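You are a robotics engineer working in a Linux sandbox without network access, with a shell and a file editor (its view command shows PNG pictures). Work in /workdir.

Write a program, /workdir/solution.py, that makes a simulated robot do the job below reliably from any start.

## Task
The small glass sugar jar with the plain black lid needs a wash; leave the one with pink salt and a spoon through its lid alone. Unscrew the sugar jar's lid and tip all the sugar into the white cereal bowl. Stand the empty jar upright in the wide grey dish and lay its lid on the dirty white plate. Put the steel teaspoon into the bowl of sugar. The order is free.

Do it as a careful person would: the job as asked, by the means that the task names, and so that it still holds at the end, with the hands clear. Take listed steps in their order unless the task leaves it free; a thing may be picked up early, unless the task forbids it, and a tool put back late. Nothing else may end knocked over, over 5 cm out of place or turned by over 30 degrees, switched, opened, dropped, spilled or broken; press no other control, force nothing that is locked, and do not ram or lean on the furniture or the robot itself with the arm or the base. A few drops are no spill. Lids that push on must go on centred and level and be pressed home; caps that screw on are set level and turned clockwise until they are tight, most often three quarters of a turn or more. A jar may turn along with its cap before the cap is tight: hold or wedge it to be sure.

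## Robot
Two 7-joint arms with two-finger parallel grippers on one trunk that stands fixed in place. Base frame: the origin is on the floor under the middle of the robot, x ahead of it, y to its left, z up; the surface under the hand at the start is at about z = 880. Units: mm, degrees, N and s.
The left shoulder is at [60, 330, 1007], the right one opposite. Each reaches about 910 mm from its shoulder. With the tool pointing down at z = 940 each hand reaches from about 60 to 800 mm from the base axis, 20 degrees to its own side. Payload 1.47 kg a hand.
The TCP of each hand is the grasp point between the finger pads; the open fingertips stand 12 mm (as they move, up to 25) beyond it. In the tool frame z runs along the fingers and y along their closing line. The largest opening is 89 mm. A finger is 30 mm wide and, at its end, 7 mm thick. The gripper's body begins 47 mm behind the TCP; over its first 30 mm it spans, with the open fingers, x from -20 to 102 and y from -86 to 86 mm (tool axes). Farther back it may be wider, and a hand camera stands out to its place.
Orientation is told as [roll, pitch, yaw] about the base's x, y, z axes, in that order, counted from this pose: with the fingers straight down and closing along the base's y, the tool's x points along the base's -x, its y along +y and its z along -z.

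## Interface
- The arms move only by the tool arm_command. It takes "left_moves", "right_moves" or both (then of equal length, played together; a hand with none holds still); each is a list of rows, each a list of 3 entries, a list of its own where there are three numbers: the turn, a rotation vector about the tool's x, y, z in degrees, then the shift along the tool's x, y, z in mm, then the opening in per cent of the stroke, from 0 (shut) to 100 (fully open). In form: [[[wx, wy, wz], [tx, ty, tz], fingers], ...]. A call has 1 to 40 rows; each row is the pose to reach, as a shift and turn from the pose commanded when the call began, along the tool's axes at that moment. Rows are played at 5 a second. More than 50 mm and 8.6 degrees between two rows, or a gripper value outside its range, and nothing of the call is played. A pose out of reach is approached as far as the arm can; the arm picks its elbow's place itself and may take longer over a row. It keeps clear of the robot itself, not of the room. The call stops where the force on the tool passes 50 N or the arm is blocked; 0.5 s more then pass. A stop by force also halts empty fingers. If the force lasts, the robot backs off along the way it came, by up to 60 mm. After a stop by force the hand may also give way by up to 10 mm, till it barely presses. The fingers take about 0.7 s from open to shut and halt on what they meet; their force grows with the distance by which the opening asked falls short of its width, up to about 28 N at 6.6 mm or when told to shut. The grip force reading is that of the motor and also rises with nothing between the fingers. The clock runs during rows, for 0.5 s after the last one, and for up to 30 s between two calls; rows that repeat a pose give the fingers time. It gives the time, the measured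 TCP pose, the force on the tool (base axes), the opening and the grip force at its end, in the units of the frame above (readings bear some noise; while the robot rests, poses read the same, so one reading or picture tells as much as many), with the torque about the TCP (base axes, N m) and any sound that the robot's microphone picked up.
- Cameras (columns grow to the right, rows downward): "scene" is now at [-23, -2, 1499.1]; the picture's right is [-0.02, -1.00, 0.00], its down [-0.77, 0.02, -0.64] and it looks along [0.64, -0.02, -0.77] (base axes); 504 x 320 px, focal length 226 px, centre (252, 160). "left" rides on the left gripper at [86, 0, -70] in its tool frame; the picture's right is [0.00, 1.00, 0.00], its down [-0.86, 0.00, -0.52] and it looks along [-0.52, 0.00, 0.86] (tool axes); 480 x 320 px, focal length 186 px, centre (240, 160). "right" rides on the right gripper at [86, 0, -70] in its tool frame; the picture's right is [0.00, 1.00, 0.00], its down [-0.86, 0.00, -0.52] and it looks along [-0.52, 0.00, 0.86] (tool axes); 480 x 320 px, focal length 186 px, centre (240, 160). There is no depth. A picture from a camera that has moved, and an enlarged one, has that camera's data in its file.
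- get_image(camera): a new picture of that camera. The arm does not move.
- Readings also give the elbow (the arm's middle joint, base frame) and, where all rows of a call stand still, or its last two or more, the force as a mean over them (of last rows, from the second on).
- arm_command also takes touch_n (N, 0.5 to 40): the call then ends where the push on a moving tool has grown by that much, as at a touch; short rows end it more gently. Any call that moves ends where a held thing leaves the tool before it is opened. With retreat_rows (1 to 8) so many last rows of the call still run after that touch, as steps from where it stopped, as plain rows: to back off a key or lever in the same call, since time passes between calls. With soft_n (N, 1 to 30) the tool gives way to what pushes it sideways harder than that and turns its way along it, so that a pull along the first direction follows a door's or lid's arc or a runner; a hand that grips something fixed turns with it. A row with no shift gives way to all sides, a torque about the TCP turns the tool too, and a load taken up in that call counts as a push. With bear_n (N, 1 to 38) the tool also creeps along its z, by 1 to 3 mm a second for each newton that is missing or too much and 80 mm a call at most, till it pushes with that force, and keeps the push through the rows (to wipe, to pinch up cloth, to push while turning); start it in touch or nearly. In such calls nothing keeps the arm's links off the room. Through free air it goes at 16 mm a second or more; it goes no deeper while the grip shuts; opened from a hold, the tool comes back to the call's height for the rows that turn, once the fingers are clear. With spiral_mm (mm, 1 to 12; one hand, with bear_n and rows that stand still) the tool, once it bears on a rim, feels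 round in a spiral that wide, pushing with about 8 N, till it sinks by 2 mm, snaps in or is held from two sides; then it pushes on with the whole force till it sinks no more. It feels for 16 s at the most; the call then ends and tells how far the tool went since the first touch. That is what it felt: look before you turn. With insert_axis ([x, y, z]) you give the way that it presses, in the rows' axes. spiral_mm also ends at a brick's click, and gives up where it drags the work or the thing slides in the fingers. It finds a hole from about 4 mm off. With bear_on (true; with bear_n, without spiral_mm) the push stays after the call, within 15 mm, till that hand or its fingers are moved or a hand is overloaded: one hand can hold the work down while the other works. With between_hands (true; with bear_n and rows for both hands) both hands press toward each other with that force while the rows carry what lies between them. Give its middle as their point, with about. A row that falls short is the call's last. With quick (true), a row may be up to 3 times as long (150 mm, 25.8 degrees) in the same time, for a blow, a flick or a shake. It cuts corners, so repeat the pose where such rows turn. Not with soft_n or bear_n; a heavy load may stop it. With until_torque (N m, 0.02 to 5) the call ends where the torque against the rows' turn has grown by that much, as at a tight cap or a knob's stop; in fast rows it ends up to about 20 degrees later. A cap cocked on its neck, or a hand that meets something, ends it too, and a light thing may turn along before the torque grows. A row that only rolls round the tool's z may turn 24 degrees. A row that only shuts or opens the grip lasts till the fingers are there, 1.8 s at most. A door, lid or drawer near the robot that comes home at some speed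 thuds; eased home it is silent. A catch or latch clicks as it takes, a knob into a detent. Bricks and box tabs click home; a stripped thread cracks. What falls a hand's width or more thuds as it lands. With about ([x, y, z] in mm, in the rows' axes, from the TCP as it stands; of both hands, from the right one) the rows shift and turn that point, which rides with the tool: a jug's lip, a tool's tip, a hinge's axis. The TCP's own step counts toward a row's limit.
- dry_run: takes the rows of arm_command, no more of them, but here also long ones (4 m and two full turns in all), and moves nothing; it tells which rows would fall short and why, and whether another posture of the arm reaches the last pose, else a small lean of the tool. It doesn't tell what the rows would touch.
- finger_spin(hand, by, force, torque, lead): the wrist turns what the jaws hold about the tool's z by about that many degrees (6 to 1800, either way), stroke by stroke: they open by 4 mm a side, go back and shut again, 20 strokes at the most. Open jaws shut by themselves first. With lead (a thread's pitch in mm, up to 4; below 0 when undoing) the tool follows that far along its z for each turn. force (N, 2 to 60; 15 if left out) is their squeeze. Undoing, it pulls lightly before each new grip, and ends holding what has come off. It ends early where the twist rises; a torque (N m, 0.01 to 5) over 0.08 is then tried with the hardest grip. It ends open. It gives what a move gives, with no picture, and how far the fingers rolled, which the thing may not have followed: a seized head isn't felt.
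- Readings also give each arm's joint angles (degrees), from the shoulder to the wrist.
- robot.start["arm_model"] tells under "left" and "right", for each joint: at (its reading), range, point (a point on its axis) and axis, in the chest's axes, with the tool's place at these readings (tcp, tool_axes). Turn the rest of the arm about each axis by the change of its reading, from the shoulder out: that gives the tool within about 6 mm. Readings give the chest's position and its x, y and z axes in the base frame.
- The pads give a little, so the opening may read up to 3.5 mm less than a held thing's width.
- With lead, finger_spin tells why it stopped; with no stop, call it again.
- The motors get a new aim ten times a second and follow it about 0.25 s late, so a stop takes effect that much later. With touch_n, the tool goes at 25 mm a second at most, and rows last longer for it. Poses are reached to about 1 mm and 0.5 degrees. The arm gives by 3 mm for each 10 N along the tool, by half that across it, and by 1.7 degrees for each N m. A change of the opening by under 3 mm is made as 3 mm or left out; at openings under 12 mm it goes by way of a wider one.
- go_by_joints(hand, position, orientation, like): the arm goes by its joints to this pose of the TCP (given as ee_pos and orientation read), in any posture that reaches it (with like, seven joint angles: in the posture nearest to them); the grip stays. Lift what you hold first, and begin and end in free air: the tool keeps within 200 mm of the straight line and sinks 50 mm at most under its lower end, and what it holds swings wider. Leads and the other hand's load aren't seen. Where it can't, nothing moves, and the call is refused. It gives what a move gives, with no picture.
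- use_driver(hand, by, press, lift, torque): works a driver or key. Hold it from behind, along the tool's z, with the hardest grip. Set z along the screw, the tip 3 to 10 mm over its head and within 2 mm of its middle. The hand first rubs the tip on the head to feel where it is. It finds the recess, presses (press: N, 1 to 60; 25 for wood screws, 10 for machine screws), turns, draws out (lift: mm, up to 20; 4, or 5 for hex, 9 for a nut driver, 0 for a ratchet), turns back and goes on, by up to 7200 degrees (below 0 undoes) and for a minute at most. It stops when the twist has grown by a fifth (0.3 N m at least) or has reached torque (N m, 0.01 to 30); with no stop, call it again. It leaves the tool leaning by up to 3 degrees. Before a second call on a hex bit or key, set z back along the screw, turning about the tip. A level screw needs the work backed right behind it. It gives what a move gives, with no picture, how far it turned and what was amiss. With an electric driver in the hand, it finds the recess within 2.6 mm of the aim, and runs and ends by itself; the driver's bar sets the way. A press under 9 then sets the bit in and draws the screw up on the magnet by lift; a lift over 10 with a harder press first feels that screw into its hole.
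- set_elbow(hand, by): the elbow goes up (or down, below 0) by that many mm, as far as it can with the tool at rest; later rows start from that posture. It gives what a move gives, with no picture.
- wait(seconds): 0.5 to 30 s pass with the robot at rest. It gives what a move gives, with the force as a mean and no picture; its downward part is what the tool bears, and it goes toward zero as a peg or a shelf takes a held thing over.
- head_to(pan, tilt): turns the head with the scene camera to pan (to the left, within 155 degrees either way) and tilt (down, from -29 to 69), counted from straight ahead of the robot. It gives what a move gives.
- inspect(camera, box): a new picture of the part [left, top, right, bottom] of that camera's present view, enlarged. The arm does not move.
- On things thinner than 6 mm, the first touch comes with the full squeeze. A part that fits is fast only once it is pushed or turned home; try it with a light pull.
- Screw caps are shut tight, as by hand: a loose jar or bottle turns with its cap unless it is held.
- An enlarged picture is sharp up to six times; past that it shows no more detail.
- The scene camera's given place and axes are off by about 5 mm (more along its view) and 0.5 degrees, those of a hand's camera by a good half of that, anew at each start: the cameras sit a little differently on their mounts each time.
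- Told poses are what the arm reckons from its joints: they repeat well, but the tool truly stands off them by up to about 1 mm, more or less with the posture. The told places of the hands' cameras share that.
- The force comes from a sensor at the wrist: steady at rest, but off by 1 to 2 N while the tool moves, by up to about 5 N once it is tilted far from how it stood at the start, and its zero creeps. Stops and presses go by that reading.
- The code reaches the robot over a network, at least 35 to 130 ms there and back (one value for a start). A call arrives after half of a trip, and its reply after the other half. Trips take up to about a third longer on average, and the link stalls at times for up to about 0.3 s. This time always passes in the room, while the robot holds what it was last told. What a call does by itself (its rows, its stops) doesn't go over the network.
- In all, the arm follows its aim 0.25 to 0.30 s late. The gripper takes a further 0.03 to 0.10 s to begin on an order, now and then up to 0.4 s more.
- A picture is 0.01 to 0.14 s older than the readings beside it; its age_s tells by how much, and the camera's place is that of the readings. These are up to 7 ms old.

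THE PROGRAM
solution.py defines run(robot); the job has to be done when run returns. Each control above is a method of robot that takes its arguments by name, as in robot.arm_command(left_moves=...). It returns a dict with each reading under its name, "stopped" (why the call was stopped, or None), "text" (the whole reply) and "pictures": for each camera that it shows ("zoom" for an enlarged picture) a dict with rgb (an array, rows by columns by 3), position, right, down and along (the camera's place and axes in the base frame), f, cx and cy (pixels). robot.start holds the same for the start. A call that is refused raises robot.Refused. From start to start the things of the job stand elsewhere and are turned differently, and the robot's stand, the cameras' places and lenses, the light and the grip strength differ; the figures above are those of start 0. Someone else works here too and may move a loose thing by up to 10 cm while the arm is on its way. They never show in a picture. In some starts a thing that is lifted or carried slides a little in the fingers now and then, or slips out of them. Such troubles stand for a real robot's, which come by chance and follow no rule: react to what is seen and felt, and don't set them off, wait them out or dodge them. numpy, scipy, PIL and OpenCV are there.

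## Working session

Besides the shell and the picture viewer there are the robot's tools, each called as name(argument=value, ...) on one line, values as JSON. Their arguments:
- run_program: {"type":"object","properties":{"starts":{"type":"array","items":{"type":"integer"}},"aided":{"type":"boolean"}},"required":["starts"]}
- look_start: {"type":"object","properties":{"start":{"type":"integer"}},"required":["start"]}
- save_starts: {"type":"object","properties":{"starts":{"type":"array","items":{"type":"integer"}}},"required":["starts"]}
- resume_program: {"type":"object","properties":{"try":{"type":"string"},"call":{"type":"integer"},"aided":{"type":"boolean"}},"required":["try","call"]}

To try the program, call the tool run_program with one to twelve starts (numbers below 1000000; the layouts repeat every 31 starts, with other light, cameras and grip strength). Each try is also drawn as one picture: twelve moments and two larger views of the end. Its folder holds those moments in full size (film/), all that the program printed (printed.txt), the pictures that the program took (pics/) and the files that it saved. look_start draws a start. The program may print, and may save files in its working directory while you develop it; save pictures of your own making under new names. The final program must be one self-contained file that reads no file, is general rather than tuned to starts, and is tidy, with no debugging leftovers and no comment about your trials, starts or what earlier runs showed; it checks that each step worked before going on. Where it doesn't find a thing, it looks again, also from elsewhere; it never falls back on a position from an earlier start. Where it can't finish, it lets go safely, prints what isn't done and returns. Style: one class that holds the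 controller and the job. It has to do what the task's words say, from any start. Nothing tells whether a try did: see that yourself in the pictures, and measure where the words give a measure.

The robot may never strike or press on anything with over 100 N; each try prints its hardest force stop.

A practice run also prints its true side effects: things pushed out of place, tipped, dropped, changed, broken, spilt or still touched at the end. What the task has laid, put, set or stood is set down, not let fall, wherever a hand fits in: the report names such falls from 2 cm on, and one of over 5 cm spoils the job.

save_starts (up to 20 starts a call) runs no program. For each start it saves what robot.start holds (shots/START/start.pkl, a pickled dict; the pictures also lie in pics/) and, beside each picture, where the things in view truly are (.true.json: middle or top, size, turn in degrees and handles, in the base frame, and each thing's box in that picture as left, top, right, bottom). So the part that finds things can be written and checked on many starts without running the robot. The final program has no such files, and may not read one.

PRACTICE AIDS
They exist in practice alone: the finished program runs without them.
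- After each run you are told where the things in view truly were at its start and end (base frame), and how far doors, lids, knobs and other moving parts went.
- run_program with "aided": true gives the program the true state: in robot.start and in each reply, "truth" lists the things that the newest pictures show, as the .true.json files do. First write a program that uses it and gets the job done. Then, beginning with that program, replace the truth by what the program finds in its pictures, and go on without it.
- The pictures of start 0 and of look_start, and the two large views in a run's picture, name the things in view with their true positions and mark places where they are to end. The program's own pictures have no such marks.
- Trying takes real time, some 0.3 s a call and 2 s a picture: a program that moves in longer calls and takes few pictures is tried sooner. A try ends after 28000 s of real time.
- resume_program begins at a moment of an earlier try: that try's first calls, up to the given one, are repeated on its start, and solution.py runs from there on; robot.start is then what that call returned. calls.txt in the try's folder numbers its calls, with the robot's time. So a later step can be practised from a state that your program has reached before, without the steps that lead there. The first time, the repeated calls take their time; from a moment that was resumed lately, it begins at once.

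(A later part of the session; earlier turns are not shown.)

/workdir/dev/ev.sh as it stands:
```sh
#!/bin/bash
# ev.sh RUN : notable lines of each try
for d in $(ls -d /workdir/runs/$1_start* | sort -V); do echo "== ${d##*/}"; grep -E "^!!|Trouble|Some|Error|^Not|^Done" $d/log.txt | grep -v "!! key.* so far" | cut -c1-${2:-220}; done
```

run_program(starts=[0,1,2,3,4,5], aided=true)

```text
start 0: the program ran to its end; ended at 343 s after 256 calls; force stops 0; side effects: none; picture: runs/022_start0/film.png
truly, at the start (base frame, mm): sugar jar middle [351.0, -84.0, 932.0], turned 153.0 degrees; cereal bowl middle [371.0, 103.0, 914.0], turned -64.0 degrees; pasta bowl middle [388.0, -315.0, 902.0], turned -170.0 degrees; sugar jar lid middle [351.0, -84.0, 981.0], turned 153.0 degrees; lunch plate middle [601.0, 284.0, 890.0], turned -6.0 degrees; teaspoon middle [697.0, -52.0, 887.0], turned 115.0 degrees
truly, at the end (base frame, mm): sugar jar middle [388.0, -314.0, 939.0], turned 144.0 degrees; cereal bowl middle [371.0, 103.0, 914.0], turned -64.0 degrees; pasta bowl middle [388.0, -315.0, 902.0], turned -170.0 degrees; sugar jar lid middle [608.0, 287.0, 896.0], turned -52.0 degrees; lunch plate middle [601.0, 284.0, 890.0], turned -6.0 degrees; teaspoon middle [388.0, 78.0, 929.0], turned 123.0 degrees; lid middle [580.0, 438.0, 996.0], turned -60.0 degrees; steel pot clip middle [755.0, -588.0, 1259.0], turned -90.0 degrees; frother plunger middle [755.0, -614.0, 1232.0], turned -90.0 degrees
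truly, parts that move: cutlery drawer slides from 0 (shut) to 420 (open) mm: 0 at the start, 0 to 0 on the way, 0 at the end; tea drawer slides from 0 (shut) to 420 (open) mm: 0 at the start, 0 to 0 on the way, 0 at the end; kettle switch turns from 0 (shut) to 14 (open) degrees: 0 at the start, 0 to 0 on the way, 0 at the end; kettle lid turns from 0 (shut) to 82 (open) degrees: -0 at the start, -0 to -0 on the way, -0 at the end; toaster lever slides from 0 (shut) to 76 (open) mm: -0 at the start, -0 to -0 on the way, -0 at the end; toaster browning dial turns from 0 (shut) to 250 (open) degrees: 100 at the start, 100 to 100 on the way, 100 at the end; utensil drawer slides from 0 (shut) to 420 (open) mm: 0 at the start, 0 to 0 on the way, 0 at the end; spray bottle trigger turns from 0 (shut) to 20 (open) degrees: -0 at the start, -0 to -0 on the way, -0 at the end

start 1: the program ran to its end; ended at 467 s after 404 calls; force stops 0; side effects: none; picture: runs/022_start1/film.png
truly, at the start (base frame, mm): sugar jar middle [607.0, -54.0, 932.0], turned 29.0 degrees; cereal bowl middle [316.0, 156.0, 914.0], turned -94.0 degrees; pasta bowl middle [351.0, -406.0, 902.0], turned 83.0 degrees; sugar jar lid middle [607.0, -54.0, 981.0], turned 29.0 degrees; lunch plate middle [593.0, 208.0, 890.0], turned 119.0 degrees; teaspoon middle [604.0, -167.0, 887.0], turned 175.0 degrees; sponge middle [550.0, -305.0, 896.0]; lid middle [530.0, 438.0, 996.0], turned -60.0 degrees; dish brush middle [625.0, -228.0, 900.0], turned 1.0 degrees; plastic beaker middle [645.0, -404.0, 977.0], turned -90.0 degrees
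truly, at the end (base frame, mm): sugar jar middle [479.0, -24.0, 932.0], turned 48.0 degrees; cereal bowl middle [316.0, 156.0, 914.0], turned -94.0 degrees; pasta bowl middle [351.0, -406.0, 902.0], turned 83.0 degrees; sugar jar lid middle [479.0, -24.0, 983.0], turned -49.0 degrees; lunch plate middle [593.0, 208.0, 890.0], turned 119.0 degrees; teaspoon middle [604.0, -167.0, 887.0], turned 175.0 degrees; lid middle [530.0, 438.0, 996.0], turned -60.0 degrees; steel pot clip middle [705.0, -587.0, 1259.0], turned -90.0 degrees; frother plunger middle [705.0, -614.0, 1232.0], turned -90.0 degrees; cutlery caddy middle [717.0, -618.0, 1212.0], turned -90.0 degrees; plastic spoon middle [741.0, -604.0, 1234.0], turned 10.0 degrees; juice box middle [530.0, 438.0, 939.0], turned -60.0 degrees
truly, parts that move: toaster browning dial turns from 0 (shut) to 250 (open) degrees: 100 at the start, 100 to 100 on the way, 100 at the end; kettle lid turns from 0 (shut) to 82 (open) degrees: -0 at the start, -0 to -0 on the way, -0 at the end; toaster lever slides from 0 (shut) to 76 (open) mm: -0 at the start, -0 to -0 on the way, -0 at the end; kettle switch turns from 0 (shut) to 14 (open) degrees: 0 at the start, 0 to 0 on the way, 0 at the end; spray bottle trigger turns from 0 (shut) to 20 (open) degrees: -0 at the start, -0 to -0 on the way, -0 at the end; tea drawer slides from 0 (shut) to 420 (open) mm: 0 at the start, 0 to 0 on the way, 0 at the end; cutlery drawer slides from 0 (shut) to 420 (open) mm: 0 at the start, 0 to 0 on the way, 0 at the end

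start 2: the program ran to its end; ended at 930 s after 499 calls; force stops 0; side effects: teaspoon was dropped, not set down; teaspoon was let fall 8 cm into its place; picture: runs/022_start2/film.png
truly, at the start (base frame, mm): sugar jar middle [677.0, 38.0, 932.0], turned -101.0 degrees; cereal bowl middle [424.0, 248.0, 914.0], turned 63.0 degrees; pasta bowl middle [383.0, -297.0, 902.0], turned -80.0 degrees; sugar jar lid middle [677.0, 38.0, 981.0], turned -101.0 degrees; lunch plate middle [655.0, 300.0, 890.0], turned -90.0 degrees; teaspoon middle [661.0, -109.0, 887.0], turned -6.0 degrees; sponge middle [600.0, -305.0, 896.0]
truly, at the end (base frame, mm): sugar jar middle [383.0, -290.0, 939.0], turned -152.0 degrees; cereal bowl middle [424.0, 248.0, 914.0], turned 63.0 degrees; pasta bowl middle [383.0, -297.0, 902.0], turned -80.0 degrees; sugar jar lid middle [653.0, 293.0, 896.0], turned 127.0 degrees; lunch plate middle [655.0, 300.0, 890.0], turned -90.0 degrees; teaspoon middle [523.0, 230.0, 887.0], turned -114.0 degrees; lid middle [580.0, 438.0, 996.0], turned -60.0 degrees; steel pot clip middle [755.0, -588.0, 1259.0], turned -90.0 degrees; frother plunger middle [755.0, -614.0, 1232.0], turned -90.0 degrees
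truly, parts that move: toaster lever slides from 0 (shut) to 76 (open) mm: -0 at the start, -0 to -0 on the way, -0 at the end; toaster browning dial turns from 0 (shut) to 250 (open) degrees: 100 at the start, 100 to 100 on the way, 100 at the end; kettle lid turns from 0 (shut) to 82 (open) degrees: -0 at the start, -0 to -0 on the way, -0 at the end; kettle switch turns from 0 (shut) to 14 (open) degrees: 0 at the start, 0 to 0 on the way, 0 at the end; tea drawer slides from 0 (shut) to 420 (open) mm: 0 at the start, 0 to 0 on the way, 0 at the end; cutlery drawer slides from 0 (shut) to 420 (open) mm: 0 at the start, 0 to 0 on the way, 0 at the end; utensil drawer slides from 0 (shut) to 420 (open) mm: 0 at the start, 0 to 0 on the way, 0 at the end; spray bottle trigger turns from 0 (shut) to 20 (open) degrees: -0 at the start, -0 to -0 on the way, -0 at the end

start 3: the program ran to its end; ended at 966 s after 512 calls; force stops 0; side effects: teaspoon was dropped, not set down; teaspoon was let fall 6 cm into its place; picture: runs/022_start3/film.png
truly, at the start (base frame, mm): sugar jar middle [631.0, -77.0, 932.0], turned -141.0 degrees; cereal bowl middle [408.0, 107.0, 914.0], turned -17.0 degrees; pasta bowl middle [527.0, -548.0, 902.0], turned -5.0 degrees; sugar jar lid middle [631.0, -77.0, 981.0], turned -141.0 degrees; lunch plate middle [660.0, 165.0, 890.0], turned -62.0 degrees; teaspoon middle [653.0, -180.0, 887.0], turned -178.0 degrees; lid middle [630.0, 388.0, 996.0], turned -60.0 degrees
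truly, at the end (base frame, mm): sugar jar middle [529.0, -545.0, 939.0], turned 121.0 degrees; cereal bowl middle [408.0, 107.0, 914.0], turned -17.0 degrees; pasta bowl middle [527.0, -548.0, 902.0], turned -5.0 degrees; sugar jar lid middle [660.0, 166.0, 896.0], turned 60.0 degrees; lunch plate middle [660.0, 165.0, 890.0], turned -62.0 degrees; teaspoon middle [384.0, 126.0, 928.0], turned -30.0 degrees; lid middle [630.0, 388.0, 996.0], turned -60.0 degrees
truly, parts that move: toaster browning dial turns from 0 (shut) to 250 (open) degrees: 100 at the start, 100 to 100 on the way, 100 at the end; toaster lever slides from 0 (shut) to 76 (open) mm: -0 at the start, -0 to -0 on the way, -0 at the end; kettle lid turns from 0 (shut) to 82 (open) degrees: -0 at the start, -0 to -0 on the way, -0 at the end; kettle switch turns from 0 (shut) to 14 (open) degrees: 0 at the start, 0 to 0 on the way, 0 at the end; tea drawer slides from 0 (shut) to 420 (open) mm: 0 at the start, 0 to 0 on the way, 0 at the end; cutlery drawer slides from 0 (shut) to 420 (open) mm: 0 at the start, 0 to 0 on the way, 0 at the end; utensil drawer slides from 0 (shut) to 420 (open) mm: 0 at the start, 0 to 0 on the way, 0 at the end; spray bottle trigger turns from 0 (shut) to 20 (open) degrees: -0 at the start, -0 to -0 on the way, -0 at the end

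start 4: the program ran to its end; ended at 318 s after 249 calls; force stops 0; side effects: juice box tipped; juice box was pushed out of place; picture: runs/022_start4/film.png
truly, at the start (base frame, mm): sugar jar middle [294.0, -153.0, 932.0], turned -144.0 degrees; cereal bowl middle [476.0, -91.0, 914.0], turned 161.0 degrees; pasta bowl middle [341.0, -376.0, 902.0], turned -102.0 degrees; sugar jar lid middle [294.0, -153.0, 981.0], turned -144.0 degrees; lunch plate middle [547.0, 165.0, 890.0], turned -19.0 degrees; teaspoon middle [623.0, -137.0, 887.0], turned -106.0 degrees; lid middle [530.0, 338.0, 996.0], turned -60.0 degrees
truly, at the end (base frame, mm): sugar jar middle [342.0, -373.0, 939.0], turned -71.0 degrees; cereal bowl middle [476.0, -91.0, 914.0], turned 161.0 degrees; pasta bowl middle [341.0, -376.0, 902.0], turned -102.0 degrees; sugar jar lid middle [550.0, 171.0, 896.0], turned -118.0 degrees; lunch plate middle [545.0, 164.0, 890.0], turned -20.0 degrees; teaspoon middle [474.0, -114.0, 927.0], turned 83.0 degrees; steel pot clip middle [705.0, -688.0, 1259.0], turned -90.0 degrees; frother plunger middle [705.0, -714.0, 1232.0], turned -90.0 degrees
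truly, parts that move: toaster browning dial turns from 0 (shut) to 250 (open) degrees: 100 at the start, 100 to 100 on the way, 100 at the end; toaster lever slides from 0 (shut) to 76 (open) mm: -0 at the start, -0 to -0 on the way, -0 at the end; kitchen scale tare button slides from 0 (shut) to 2 (open) mm: -0 at the start, -0 to -0 on the way, -0 at the end; kettle switch turns from 0 (shut) to 14 (open) degrees: 0 at the start, 0 to 0 on the way, 0 at the end; kettle lid turns from 0 (shut) to 82 (open) degrees: -0 at the start, -0 to -0 on the way, -0 at the end; tea drawer slides from 0 (shut) to 420 (open) mm: 0 at the start, 0 to 0 on the way, 0 at the end; cutlery drawer slides from 0 (shut) to 420 (open) mm: 0 at the start, 0 to 0 on the way, 0 at the end; spray bottle trigger turns from 0 (shut) to 20 (open) degrees: -0 at the start, -0 to -0 on the way, -0 at the end

start 5: the program ran to its end; ended at 396 s after 296 calls; force stops 0; side effects: sugar jar/cap was dropped, not set down; picture: runs/022_start5/film.png
truly, at the start (base frame, mm): sugar jar middle [468.0, -6.0, 932.0], turned -95.0 degrees; cereal bowl middle [628.0, 11.0, 914.0], turned 8.0 degrees; pasta bowl middle [451.0, -431.0, 902.0], turned -11.0 degrees; sugar jar lid middle [468.0, -6.0, 981.0], turned -95.0 degrees; lunch plate middle [705.0, 250.0, 890.0], turned -90.0 degrees; teaspoon middle [700.0, -147.0, 887.0], turned 29.0 degrees
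truly, at the end (base frame, mm): sugar jar middle [451.0, -424.0, 939.0], turned 158.0 degrees; cereal bowl middle [628.0, 11.0, 914.0], turned 8.0 degrees; pasta bowl middle [451.0, -431.0, 902.0], turned -11.0 degrees; sugar jar lid middle [705.0, 253.0, 896.0], turned 88.0 degrees; lunch plate middle [705.0, 250.0, 890.0], turned -90.0 degrees; teaspoon middle [654.0, 12.0, 927.0], turned -180.0 degrees; lid middle [630.0, 388.0, 996.0], turned -60.0 degrees
truly, parts that move: cutlery drawer slides from 0 (shut) to 420 (open) mm: 0 at the start, 0 to 0 on the way, 0 at the end; tea drawer slides from 0 (shut) to 420 (open) mm: 0 at the start, 0 to 0 on the way, 0 at the end; kettle switch turns from 0 (shut) to 14 (open) degrees: 0 at the start, 0 to 0 on the way, 0 at the end; toaster browning dial turns from 0 (shut) to 250 (open) degrees: 100 at the start, 100 to 100 on the way, 100 at the end; kettle lid turns from 0 (shut) to 82 (open) degrees: -0 at the start, -0 to -0 on the way, -0 at the end; toaster lever slides from 0 (shut) to 76 (open) mm: -0 at the start, -0 to -0 on the way, -0 at the end; utensil drawer slides from 0 (shut) to 420 (open) mm: 0 at the start, 0 to 0 on the way, 0 at the end; spray bottle trigger turns from 0 (shut) to 20 (open) degrees: -0 at the start, -0 to -0 on the way, -0 at the end
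```

```bash
cd /workdir && bash dev/ev.sh 022 2>&1 | cut -c1-170
```

```text
== 022_start0
!! FAULT [('lid', 'unscrew', 0), ('spoon', 'dip_spoon/approach', 0.3)] /workdir/runs/022_start0
!! INJECT drop lid [352.6, -80.4, 1008.5] 83.9
Trouble: the lid slipped out of the left hand.
!! grains 0.20
!! poor spoon err [-2.1, 4.4] -1.0 score 0.45 shown 0.81 36 fetch_spoon/close_in
!! INJECT drop spoon [620.4, -33.6, 964.6] 285.3
Trouble: the spoon slipped out of the right hand.
!! key 291.6 right hand out of reach, approached as far as the arm can row 4 (row 4: the arm is stretched; short by 7.0 mm and 0.0 degrees)
!! handle 0.89 controls ['0.08', '0.11'] pic 66
Done 342.9
== 022_start1
!! FAULT [('lid', 'unscrew', 1), ('spoon', 'dip_spoon/approach', 0.6)] /workdir/runs/022_start1
!! INJECT drop lid [481.6, -9.5, 1031.0] 129.6
Trouble: the lid slipped out of the left hand.
Trouble: the left hand fell short: out of reach.
!! stopped 189.8 stopped in row 4 (left hand): the held thing left the tool; the commanded pose is now the measured one
Trouble: the left hand fell short: out of reach.
!! stopped 239.8 stopped in row 4 (left hand): the held thing left the tool; the commanded pose is now the measured one
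Trouble: the left hand fell short: out of reach.
!! stopped 293.4 stopped in row 4 (left hand): the held thing left the tool; the commanded pose is now the measured one
Trouble: the left hand fell short: out of reach.
!! stopped 344.5 stopped in row 4 (left hand): the held thing left the tool; the commanded pose is now the measured one
Trouble: the left hand fell short: out of reach.
!! stopped 397.6 stopped in row 4 (left hand): the held thing left the tool; the commanded pose is now the measured one
Trouble: the left hand fell short: out of reach.
Not done: the lid is not unscrewed, the lid is not on the plate, the sugar is not in the bowl, the jar is not in the dish, the spoon is not in the bowl.
Done 467.1
== 022_start2
!! FAULT [('lid', 'unscrew/lay_lid/approach', 0.25), ('spoon', 'dip_spoon/approach', 0.8)] /workdir/runs/022_start2
!! INJECT drop lid [497.9, 45.9, 1041.4] 118.1
Trouble: the lid slipped out of the left hand.
!! INJECT drop spoon [493.8, 179.4, 1005.2] 277.5
Trouble: the spoon slipped out of the right hand.
!! poor spoon err [-0.5, 4.1] 2.1 score 0.32 shown 3.00 46 survey
!! poor spoon err [-3.1, 0.1] 1.0 score 0.38 shown 5.00 47 survey
!! poor spoon err [-2.8, 0.8] 1.0 score 0.36 shown 6.62 48 survey
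!! poor spoon err [-2.8, 0.4] 1.0 score 0.36 shown 6.88 49 survey
!! poor spoon err [-2.7, -0.2] 1.0 score 0.34 shown 7.77 50 survey
!! poor spoon err [-3.0, -1.4] 1.0 score 0.34 shown 8.63 51 survey
Trouble: the spoon was not found.
!! poor spoon err [-2.6, -0.5] 3.6 score 0.32 shown 3.00 57 survey
!! poor spoon err [-3.6, -1.9] 1.6 score 0.40 shown 5.00 58 survey
!! poor spoon err [-3.3, -1.2] 1.6 score 0.36 shown 6.65 59 survey
!! poor spoon err [-3.3, -1.8] 1.6 score 0.36 shown 6.87 60 survey
!! poor spoon err [-3.4, -3.1] 1.5 score 0.36 shown 7.79 61 survey
!! poor spoon err [-3.6, -4.7] 1.5 score 0.35 shown 8.68 62 survey
Trouble: the spoon was not found.
!! poor spoon err [-0.6, 3.4] 4.0 score 0.31 shown 3.00 68 survey
!! poor spoon err [-2.8, 1.0] 1.7 score 0.37 shown 5.00 69 survey
!! poor spoon err [-2.6, 1.3] 1.6 score 0.34 shown 6.68 70 survey
!! poor spoon err [-3.0, -0.1] 1.4 score 0.34 shown 6.90 71 survey
!! poor spoon err [-3.0, -1.1] 1.5 score 0.33 shown 7.83 72 survey
!! poor spoon err [-3.3, -2.9] 1.3 score 0.33 shown 8.67 73 survey
Trouble: the spoon was not found.
!! poor spoon err [-2.9, -2.8] 3.7 score 0.31 shown 3.00 79 survey
!! poor spoon err [-4.0, -3.2] 1.8 score 0.38 shown 5.00 80 survey
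!! poor spoon err [-3.0, -0.9] 1.9 score 0.34 shown 6.63 81 survey
!! poor spoon err [-3.1, -1.5] 1.6 score 0.34 shown 6.85 82 survey
!! poor spoon err [-3.4, -3.3] 1.9 score 0.33 shown 7.77 83 survey
!! poor spoon err [-3.4, -4.1] 1.6 score 0.33 shown 8.65 84 survey
Trouble: the spoon was not found.
!! poor spoon err [-0.7, 2.6] 4.3 score 0.33 shown 3.00 90 survey
!! poor spoon err [-3.1, -0.7] 2.0 score 0.39 shown 5.00 91 survey
!! poor spoon err [-2.9, -0.3] 1.9 score 0.37 shown 6.68 92 survey
!! poor spoon err [-3.2, -1.4] 1.6 score 0.37 shown 6.90 93 survey
!! poor spoon err [-3.2, -1.9] 1.8 score 0.35 shown 7.79 94 survey
!! poor spoon err [-3.6, -3.7] 1.5 score 0.35 shown 8.68 95 survey
Trouble: the spoon was not found.
!! poor spoon err [-1.5, 1.8] 2.5 score 0.35 shown 3.00 101 survey
!! poor spoon err [-2.8, 0.1] 1.1 score 0.41 shown 5.00 102 survey
!! poor spoon err [-2.5, 0.7] 1.1 score 0.38 shown 6.67 103 survey
!! poor spoon err [-3.1, -1.4] 1.0 score 0.38 shown 6.88 104 survey
!! poor spoon err [-3.2, -2.0] 1.1 score 0.36 shown 7.84 105 survey
!! poor spoon err [-3.5, -4.0] 1.0 score 0.36 shown 8.64 106 survey
Trouble: the spoon was not found.
Not done: the spoon is not in the bowl.
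Done 929.8
== 022_start3
!! FAULT [('lid', 'unscrew/lay_lid/approach', 0.5), ('spoon', 'dip_spoon', 0)] /workdir/runs/022_start3
!! INJECT drop lid [589.1, 22.6, 1035.8] 135.1
!! key 136.1 heard thud
Trouble: the lid slipped out of the left hand.
!! INJECT drop spoon [388.8, 121.0, 1025.4] 302.3
Trouble: the spoon slipped out of the right hand.
!! poor spoon err [68.0, -71.7] -138.7 score 0.25 shown 3.00 47 survey
!! poor spoon err [-44.1, 103.8] -59.9 score 0.27 shown 5.00 48 survey
!! poor spoon err [-45.2, 110.9] -59.7 score 0.27 shown 6.95 49 survey
!! poor spoon err [-50.2, -313.7] 121.1 score 0.34 shown 6.17 50 survey
!! poor spoon err [-45.2, 112.6] -59.2 score 0.25 shown 7.62 51 survey
!! poor spoon err [-50.2, -313.7] 121.0 score 0.32 shown 8.17 52 survey
Trouble: the spoon was not found.
!! poor spoon err [70.1, -71.2] -138.0 score 0.24 shown 3.00 58 survey
!! poor spoon err [-45.0, 102.4] -60.0 score 0.22 shown 5.00 59 survey
!! poor spoon err [-45.0, 109.3] -58.7 score 0.24 shown 6.96 60 survey
!! poor spoon err [-53.2, -284.5] -60.1 score 0.35 shown 6.20 61 survey
!! poor spoon err [-45.0, 103.2] -58.3 score 0.22 shown 7.66 62 survey
!! poor spoon err [-53.2, -284.5] -60.1 score 0.33 shown 8.20 63 survey
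Trouble: the spoon was not found.
!! poor spoon err [-56.6, -142.7] -56.8 score 0.24 shown 3.00 69 survey
!! poor spoon err [-44.9, 103.1] -59.7 score 0.22 shown 5.00 70 survey
!! poor spoon err [-44.9, 110.2] -58.0 score 0.24 shown 6.94 71 survey
!! poor spoon err [-50.6, -314.8] 121.0 score 0.34 shown 6.21 72 survey
!! poor spoon err [-45.2, 114.6] -57.7 score 0.23 shown 7.63 73 survey
!! poor spoon err [-55.0, -213.8] 120.9 score 0.32 shown 8.21 74 survey
Trouble: the spoon was not found.
!! poor spoon err [-51.3, -138.5] 117.7 score 0.25 shown 3.00 80 survey
!! poor spoon err [-44.7, 103.1] -59.5 score 0.23 shown 5.00 81 survey
!! poor spoon err [-45.2, 111.7] -59.1 score 0.24 shown 6.95 82 survey
!! poor spoon err [-53.2, -279.3] -61.2 score 0.34 shown 6.17 83 survey
!! poor spoon err [-57.2, -139.9] -55.2 score 0.22 shown 7.65 84 survey
!! poor spoon err [-53.2, -279.3] -61.2 score 0.32 shown 8.17 85 survey
Trouble: the spoon was not found.
!! poor spoon err [71.1, -70.7] -137.8 score 0.22 shown 3.00 91 survey
!! poor spoon err [-44.5, 100.4] -59.6 score 0.22 shown 5.00 92 survey
!! poor spoon err [-44.8, 109.1] -58.2 score 0.24 shown 6.96 93 survey
!! poor spoon err [-50.2, -308.5] 120.4 score 0.35 shown 6.18 94 survey
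!! poor spoon err [-44.7, 105.5] -58.1 score 0.23 shown 7.61 95 survey
!! poor spoon err [-53.8, -276.6] -60.5 score 0.32 shown 8.18 96 survey
Trouble: the spoon was not found.
!! poor spoon err [70.1, -71.0] -138.1 score 0.24 shown 3.00 102 survey
!! poor spoon err [-44.2, 104.1] -59.7 score 0.24 shown 5.00 103 survey
!! poor spoon err [-44.3, 108.6] -58.4 score 0.25 shown 6.96 104 survey
!! poor spoon err [-50.0, -304.8] 120.1 score 0.35 shown 6.17 105 survey
!! poor spoon err [-44.4, 105.1] -58.0 score 0.23 shown 7.60 106 survey
!! poor spoon err [-50.0, -304.8] 120.1 score 0.32 shown 8.17 107 survey
Trouble: the spoon was not found.
Not done: the spoon is not in the bowl.
Done 965.7
== 022_start4
!! FAULT [('lid', 'unscrew/lay_lid/approach', 0.8), ('jar', 'stand_jar/approach', 0.5)] /workdir/runs/022_start4
!! INJECT drop lid [476.2, 108.5, 1035.2] 103.7
!! key 104.7 heard thud
Trouble: the lid slipped out of the right hand.
!! swing failed left [-33.7, 56.0, 114.0, 156.7, -139.4, 76.5, 110.7] [-124.4, 31.2, 96.6, 137.4, -99.9, 94.7, 48.1] 
!! INJECT drop jar [414.5, -219.1, 1065.9] 219.4
Trouble: the jar slipped out of the left hand.
!! handle 0.81 controls ['0.09', '0.11'] pic 63
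Done 317.4
== 022_start5
!! FAULT [('lid', 'unscrew/lay_lid/set_down', 0), ('jar', 'stand_jar/set_down', 0)] /workdir/runs/022_start5
!! INJECT drop lid [705.1, 253.1, 1033.5] 94.7
!! key 96.5 heard thud
Trouble: the lid slipped out of the left hand.
!! key 102.0 left hand out of reach, approached as far as the arm can row 2 (row 2: the arm is stretched; short by 8.0 mm and 0.0 degrees)
!! stopped 153.7 stopped in row 11 (right hand): the held thing left the tool; the commanded pose is now the measured one
Trouble: the jar slipped out of the right hand.
Trouble: the jar slid down in the left hand.
!! poor lid err [-7.9, 1.7] 0 score 0.16 shown 0.00 32 survey
!! poor lid err [-7.5, 1.8] 0 score 0.21 shown 0.00 33 survey
!! INJECT drop jar [413.6, -52.0, 1038.0] 223.3
Trouble: the jar slipped out of the left hand.
!! stopped 340.6 stopped in row 5 (right hand): the held thing left the tool; the commanded pose is now the measured one
Trouble: the spoon slipped out of the right hand.
!! handle 0.83 controls ['0.14', '0.11'] pic 87
Done 395.5
```

```bash
cd /workdir && grep -v "true \|inhand" runs/022_start4/log.txt | cut -c1-170 | sed -n '/INJECT drop lid/,$p' | grep -v survey | head -90
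```

```text
!! INJECT drop lid [476.2, 108.5, 1035.2] 103.7
!! key 104.7 heard thud
Trouble: the lid slipped out of the right hand.
    108.8 release right [475.9, 108.4, 1035.2] F [0.2, 0.1, -0.3] T [-0.03, 0.03, 0.0] w 30.1 0.1 
    110.4 _mvf right [474.7, 107.9, 1099.7] F [0.3, -0.1, -0.6] T [0.01, 0.04, 0.0] w 30.1 0.0 
    111.6 _mvf right [453.8, 86.4, 1140.7] F [-0.1, -0.2, 0.1] T [0.04, 0.0, 0.01] w 30.1 0.1 
    112.8 release left [295.4, -149.3, 937.0] F [0.0, 0.3, -0.2] T [-0.06, 0.02, -0.01] w 88.9 0.1 
    114.0 _mvf left [285.3, -138.8, 988.9] F [0.1, 0.1, -0.1] T [-0.06, 0.03, -0.01] w 88.9 0.0 
    115.2 _mvf left [271.6, -111.7, 1029.6] F [0.0, -0.1, 0.0] T [-0.04, 0.02, 0.03] w 88.9 0.1 
      route left 3 [90, 82, 83]
!! swing failed left [-33.7, 56.0, 114.0, 156.7, -139.4, 76.5, 110.7] [-124.4, 31.2, 96.6, 137.4, -99.9, 94.7, 48.1] 
      route left 3 [85, 96, 77]
      route right 1 [121]
      plan plan_lid left cost 1.7 [-75.9, 0.8, 0.0] [-36, 11, 66, 119, -12, 57, -40] 0.2s
      plan plan_lid right cost 2.6 [123.0, 0.2, 0.0] [23, 33, 30, 83, -17, 68, -68] 0.2s
      plan plan_lid left cost 0.4 [-88.2, -1.0, 0.4, 9.7, 1.8] [-35, 22, 59, 112, -23, 59, -54] 0.9s
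      plan plan_lid right cost 1.0 [10.9, 2.4, 2.1, 22.5, 24.2] [37, 52, 18, 52, -16, 76, 41] 0.9s
      route left 1 [61]
    141.3 _mvf left [462.3, 120.6, 1001.1] F [0.2, 0.3, -0.1] T [-0.06, 0.02, 0.0] w 88.9 0.1 
      find 14 lid fetch_lid/approach [486.6, 118.6, 880.0]  score 0.76 shown 2.63 off 12.1 0.0s
      use lid/l:2 [-75.9, 0.8, 0.0] [-36, 11, 66, 119, -12, 57, -40]
    142.4 release left [462.4, 120.5, 1001.2] F [0.1, 0.4, 0.0] T [-0.06, 0.01, 0.0] w 88.9 0.1 
    143.6 _mvf left [474.3, 118.9, 962.4] F [0.1, 0.1, -0.2] T [-0.02, 0.0, 0.01] w 88.9 0.1 
      find 15 lid fetch_lid/close_in [485.7, 120.1, 880.0]  score 0.97 shown 1.00 off 1.7 0.0s
    144.8 _mvf left [486.2, 117.5, 923.0] F [0.0, -0.1, 0.3] T [-0.02, 0.0, 0.01] w 88.9 0.1 
      find 16 lid fetch_lid/close_in [487.5, 122.3, 880.0]  score 0.76 shown 1.00 off 3.9 0.0s
    146.1 _mvf left [486.8, 118.7, 900.9] F [-0.3, -0.2, 0.2] T [0.02, -0.05, 0.01] w 88.9 0.2 
    147.8 grip left [488.7, 118.5, 905.5] F [0.2, 1.3, 6.8] T [-0.02, -0.1, 0.03] w 67.9 27.5 
    148.8 _mvf left [486.1, 118.2, 923.1] F [0.2, 0.2, 0.1] T [-0.03, 0.02, 0.0] w 67.9 28.0 
      plan plan_lid left cost 0.9 [24.4, -0.2, 1.6, 27.0, 26.7] [-29, 18, 52, 112, -17, 57, 55] 0.9s
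    154.2 _mvf left [546.5, 168.8, 950.2] F [0.0, -0.1, -0.1] T [-0.01, -0.01, 0.0] w 67.9 27.4 
      find 17 plate lay_lid/approach [545.2, 167.9, 880.0]  score 1.18 shown 2.12 off 2.6 0.1s
      use plate/l:1 [24.4, -0.2, 1.6, 27.0, 26.7] [-29, 18, 52, 112, -17, 57, 55]
    155.5 _mvf left [543.5, 168.4, 926.3] F [0.0, -0.2, -0.4] T [0.03, 0.0, 0.0] w 67.9 27.6 
    157.6 _mvf left [543.9, 168.5, 905.5] F [-0.1, 0.2, 0.9] T [-0.04, -0.04, 0.01] w 67.9 27.8 touch
    158.5 release left [543.8, 168.5, 905.5] F [-0.1, 0.3, 0.5] T [-0.04, -0.01, 0.01] w 88.9 0.1 
    160.7 _mvf left [514.4, 177.5, 1005.7] F [0.1, 0.0, 0.2] T [-0.01, 0.01, 0.0] w 88.9 0.0 
      find 18 lid lay_lid [548.4, 172.9, 886.0]  score 1.03 shown 1.00 off 6.5 0.0s
      route left 1 [138]
      plan plan_side left cost 1.7 [-131.1, 54.3] [9, 20, 33, 118, 68, 70, -131] 0.3s
      plan plan_pour left cost 6.1 [-97.6, -1.0, -4.5, -7.2, 19.7, 84.1, -48.2] [12, 3, 16, 121, 83, 65, -74] 1.4s
      plan plan_side left cost 1.4 [-92.7, 58.4, 8.7, 12.3] [37, 40, 37, 89, 109, 16, -140] 1.0s
      plan plan_side right cost 2.0 [123.1, 51.0] [-49, -4, 45, 141, 52, 100, -149] 0.3s
      plan plan_pour right cost 6.5 [91.4, 0.5, -3.8, -10.0, 18.2, 87.0, -39.3] [-48, -20, 46, 137, 86, 90, -78] 1.5s
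      plan plan_side right cost 1.8 [54.9, 59.7, 4.1, -0.6] [-78, -23, 18, 159, 63, 98, -145] 1.1s
    172.9 release left [370.0, 377.9, 1339.9] F [0.0, 0.4, -0.3] T [-0.1, -0.01, 0.0] w 88.9 0.2 
      plan plan_side left cost 1.6 [-131.2, 63.1] [4, 22, 39, 118, 66, 69, -131] 0.3s
      route left 1 [48]
    178.3 _mvf left [340.6, -94.5, 1067.6] F [-0.6, 0.9, -0.3] T [-0.08, -0.07, 0.16] w 88.9 0.1 
      find 19 jar hold_jar/approach [298.6, -150.1, 880.0]  score 0.69 shown 3.00 off 5.7 0.1s
      use jar/l:2 [-131.2, 63.1] [4, 22, 39, 118, 66, 69, -131]
    179.8 _mvf left [327.3, -112.8, 1030.9] F [-0.4, 0.8, -0.1] T [-0.07, -0.07, 0.14] w 88.9 0.1 
      find 20 jar hold_jar/close_in [298.9, -151.7, 880.0]  score 0.62 shown 1.00 off 1.7 0.0s
    181.1 _mvf left [313.5, -129.8, 993.7] F [-0.3, 0.8, -0.4] T [-0.07, -0.04, 0.12] w 88.9 0.1 
      find 21 jar hold_jar/close_in [298.5, -152.3, 880.0]  score 0.65 shown 1.00 off 2.2 0.0s
    182.4 _mvf left [300.8, -147.4, 957.2] F [-0.3, 0.6, -0.2] T [-0.06, -0.08, 0.1] w 88.9 0.0 
      find 22 jar hold_jar/close_in [299.2, -153.4, 880.0]  score 0.67 shown 1.00 off 3.4 0.0s
    183.3 _mvf left [300.9, -147.2, 957.4] F [-0.4, 0.6, -0.1] T [-0.06, -0.08, 0.12] w 88.9 0.0 
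    185.0 grip left [300.8, -147.2, 957.5] F [-0.1, 0.6, -0.3] T [-0.09, -0.07, 0.07] w 65.5 28.5 
    186.0 _mvf left [300.4, -146.9, 979.0] F [-0.7, 0.5, -1.9] T [-0.06, -0.07, 0.14] w 65.5 28.0 
      plan plan_pour left cost 5.7 [-76.9, -0.6, -1.4, -3.7, 16.4, 89.2, -14.3] [4, -7, 34, 130, 107, 41, -76] 1.3s
      plan plan_pour left cost 6.1 [-69.9, -0.4, -3.1, -15.6, 17.4, 86.4, 58.3] [-7, -10, 47, 130, 112, 38, -77] 1.3s
    192.4 _mvf left [475.9, -83.6, 1065.4] F [-0.4, 0.5, -2.0] T [-0.12, -0.04, 0.04] w 65.5 28.2 
      find 23 bowl pour/approach [480.0, -87.4, 880.0]  score 1.02 shown 1.52 off 3.5 0.1s
      use bowl/l:6 [-69.9, -0.4, -3.1, -15.6, 17.4, 86.4, 58.3] [-7, -10, 47, 130, 112, 38, -77]
    196.3 _mvf left [426.3, -112.0, 1038.7] F [-0.3, 0.3, -1.5] T [0.0, -0.06, 0.05] w 65.5 27.8 
      find 24 bowl pour [479.8, -90.1, 880.0]  score 0.96 shown 1.14 off 4.1 0.1s
    203.8 _mvf left [479.5, -101.4, 1076.9] F [-0.2, 0.4, -1.5] T [-0.02, -0.02, 0.05] w 65.5 27.7 
    206.0 _mvf left [477.9, -101.6, 1077.1] F [-0.2, 0.5, -1.9] T [-0.08, -0.03, 0.05] w 65.5 28.3 
    212.6 _mvf left [478.7, -86.9, 1062.5] F [-0.4, 0.7, -1.3] T [-0.04, -0.01, 0.05] w 65.5 27.5 
      plan plan_side left cost 2.7 [-94.8, 59.5, 12.1, -15.5] [20, 58, 69, 88, 85, -2, -140] 1.0s
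      plan plan_side left cost 2.7 [-111.7, 68.4, 3.9, -0.9] [22, 53, 54, 86, 55, 26, -110] 1.0s
      route left 1 [25]
    219.4 _mvf left [414.5, -219.1, 1065.9] F [-0.6, 0.2, -1.6] T [-0.05, -0.03, 0.1] w 65.5 28.1 
!! INJECT drop jar [414.5, -219.1, 1065.9] 219.4
Trouble: the jar slipped out of the left hand.
    224.5 release left [414.6, -219.0, 1066.0] F [-0.4, 0.4, -0.1] T [-0.05, -0.03, 0.08] w 30.1 0.0 
    225.7 _mvf left [414.0, -204.3, 1120.6] F [0.1, 0.2, 0.0] T [-0.04, -0.02, 0.0] w 30.1 0.0 
    226.9 _mvf left [398.3, -178.9, 1160.6] F [0.0, 0.7, -0.5] T [-0.12, -0.02, 0.02] w 30.1 0.0 
      route left 1 [80]
      plan plan_side left cost 2.5 [-129.1, 66.0] [21, 41, 22, 86, 62, 73, -121] 0.3s
      plan plan_side left cost 2.7 [-110.0, 70.7, 61.1, -3.2] [42, 41, 22, 85, 84, 40, -120] 0.9s
      plan plan_side right cost 1.5 [88.9, 59.5] [-40, -3, 21, 143, 66, 88, -142] 0.3s
      plan plan_side right cost 3.7 [67.8, 57.6, 62.2, -20.9] [-65, -12, 10, 150, 54, 98, -147] 1.0s
    243.8 release left [370.5, 377.8, 1340.1] F [-0.2, 0.4, 0.2] T [-0.03, 0.0, 0.03] w 88.9 0.1 
      plan plan_side left cost 2.5 [-129.2, 59.2] [15, 43, 31, 86, 56, 69, -119] 0.3s
      route left 1 [57]
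    247.8 _mvf left [450.3, -164.6, 1067.3] F [0.0, 0.2, 0.1] T [-0.02, -0.07, 0.05] w 88.9 0.0 
      find 31 jar hold_jar/approach [414.9, -221.8, 880.0]  score 0.67 shown 3.00 off 9.6 0.1s
      use jar/l:2 [-129.2, 59.2] [15, 43, 31, 86, 56, 69, -119]
```

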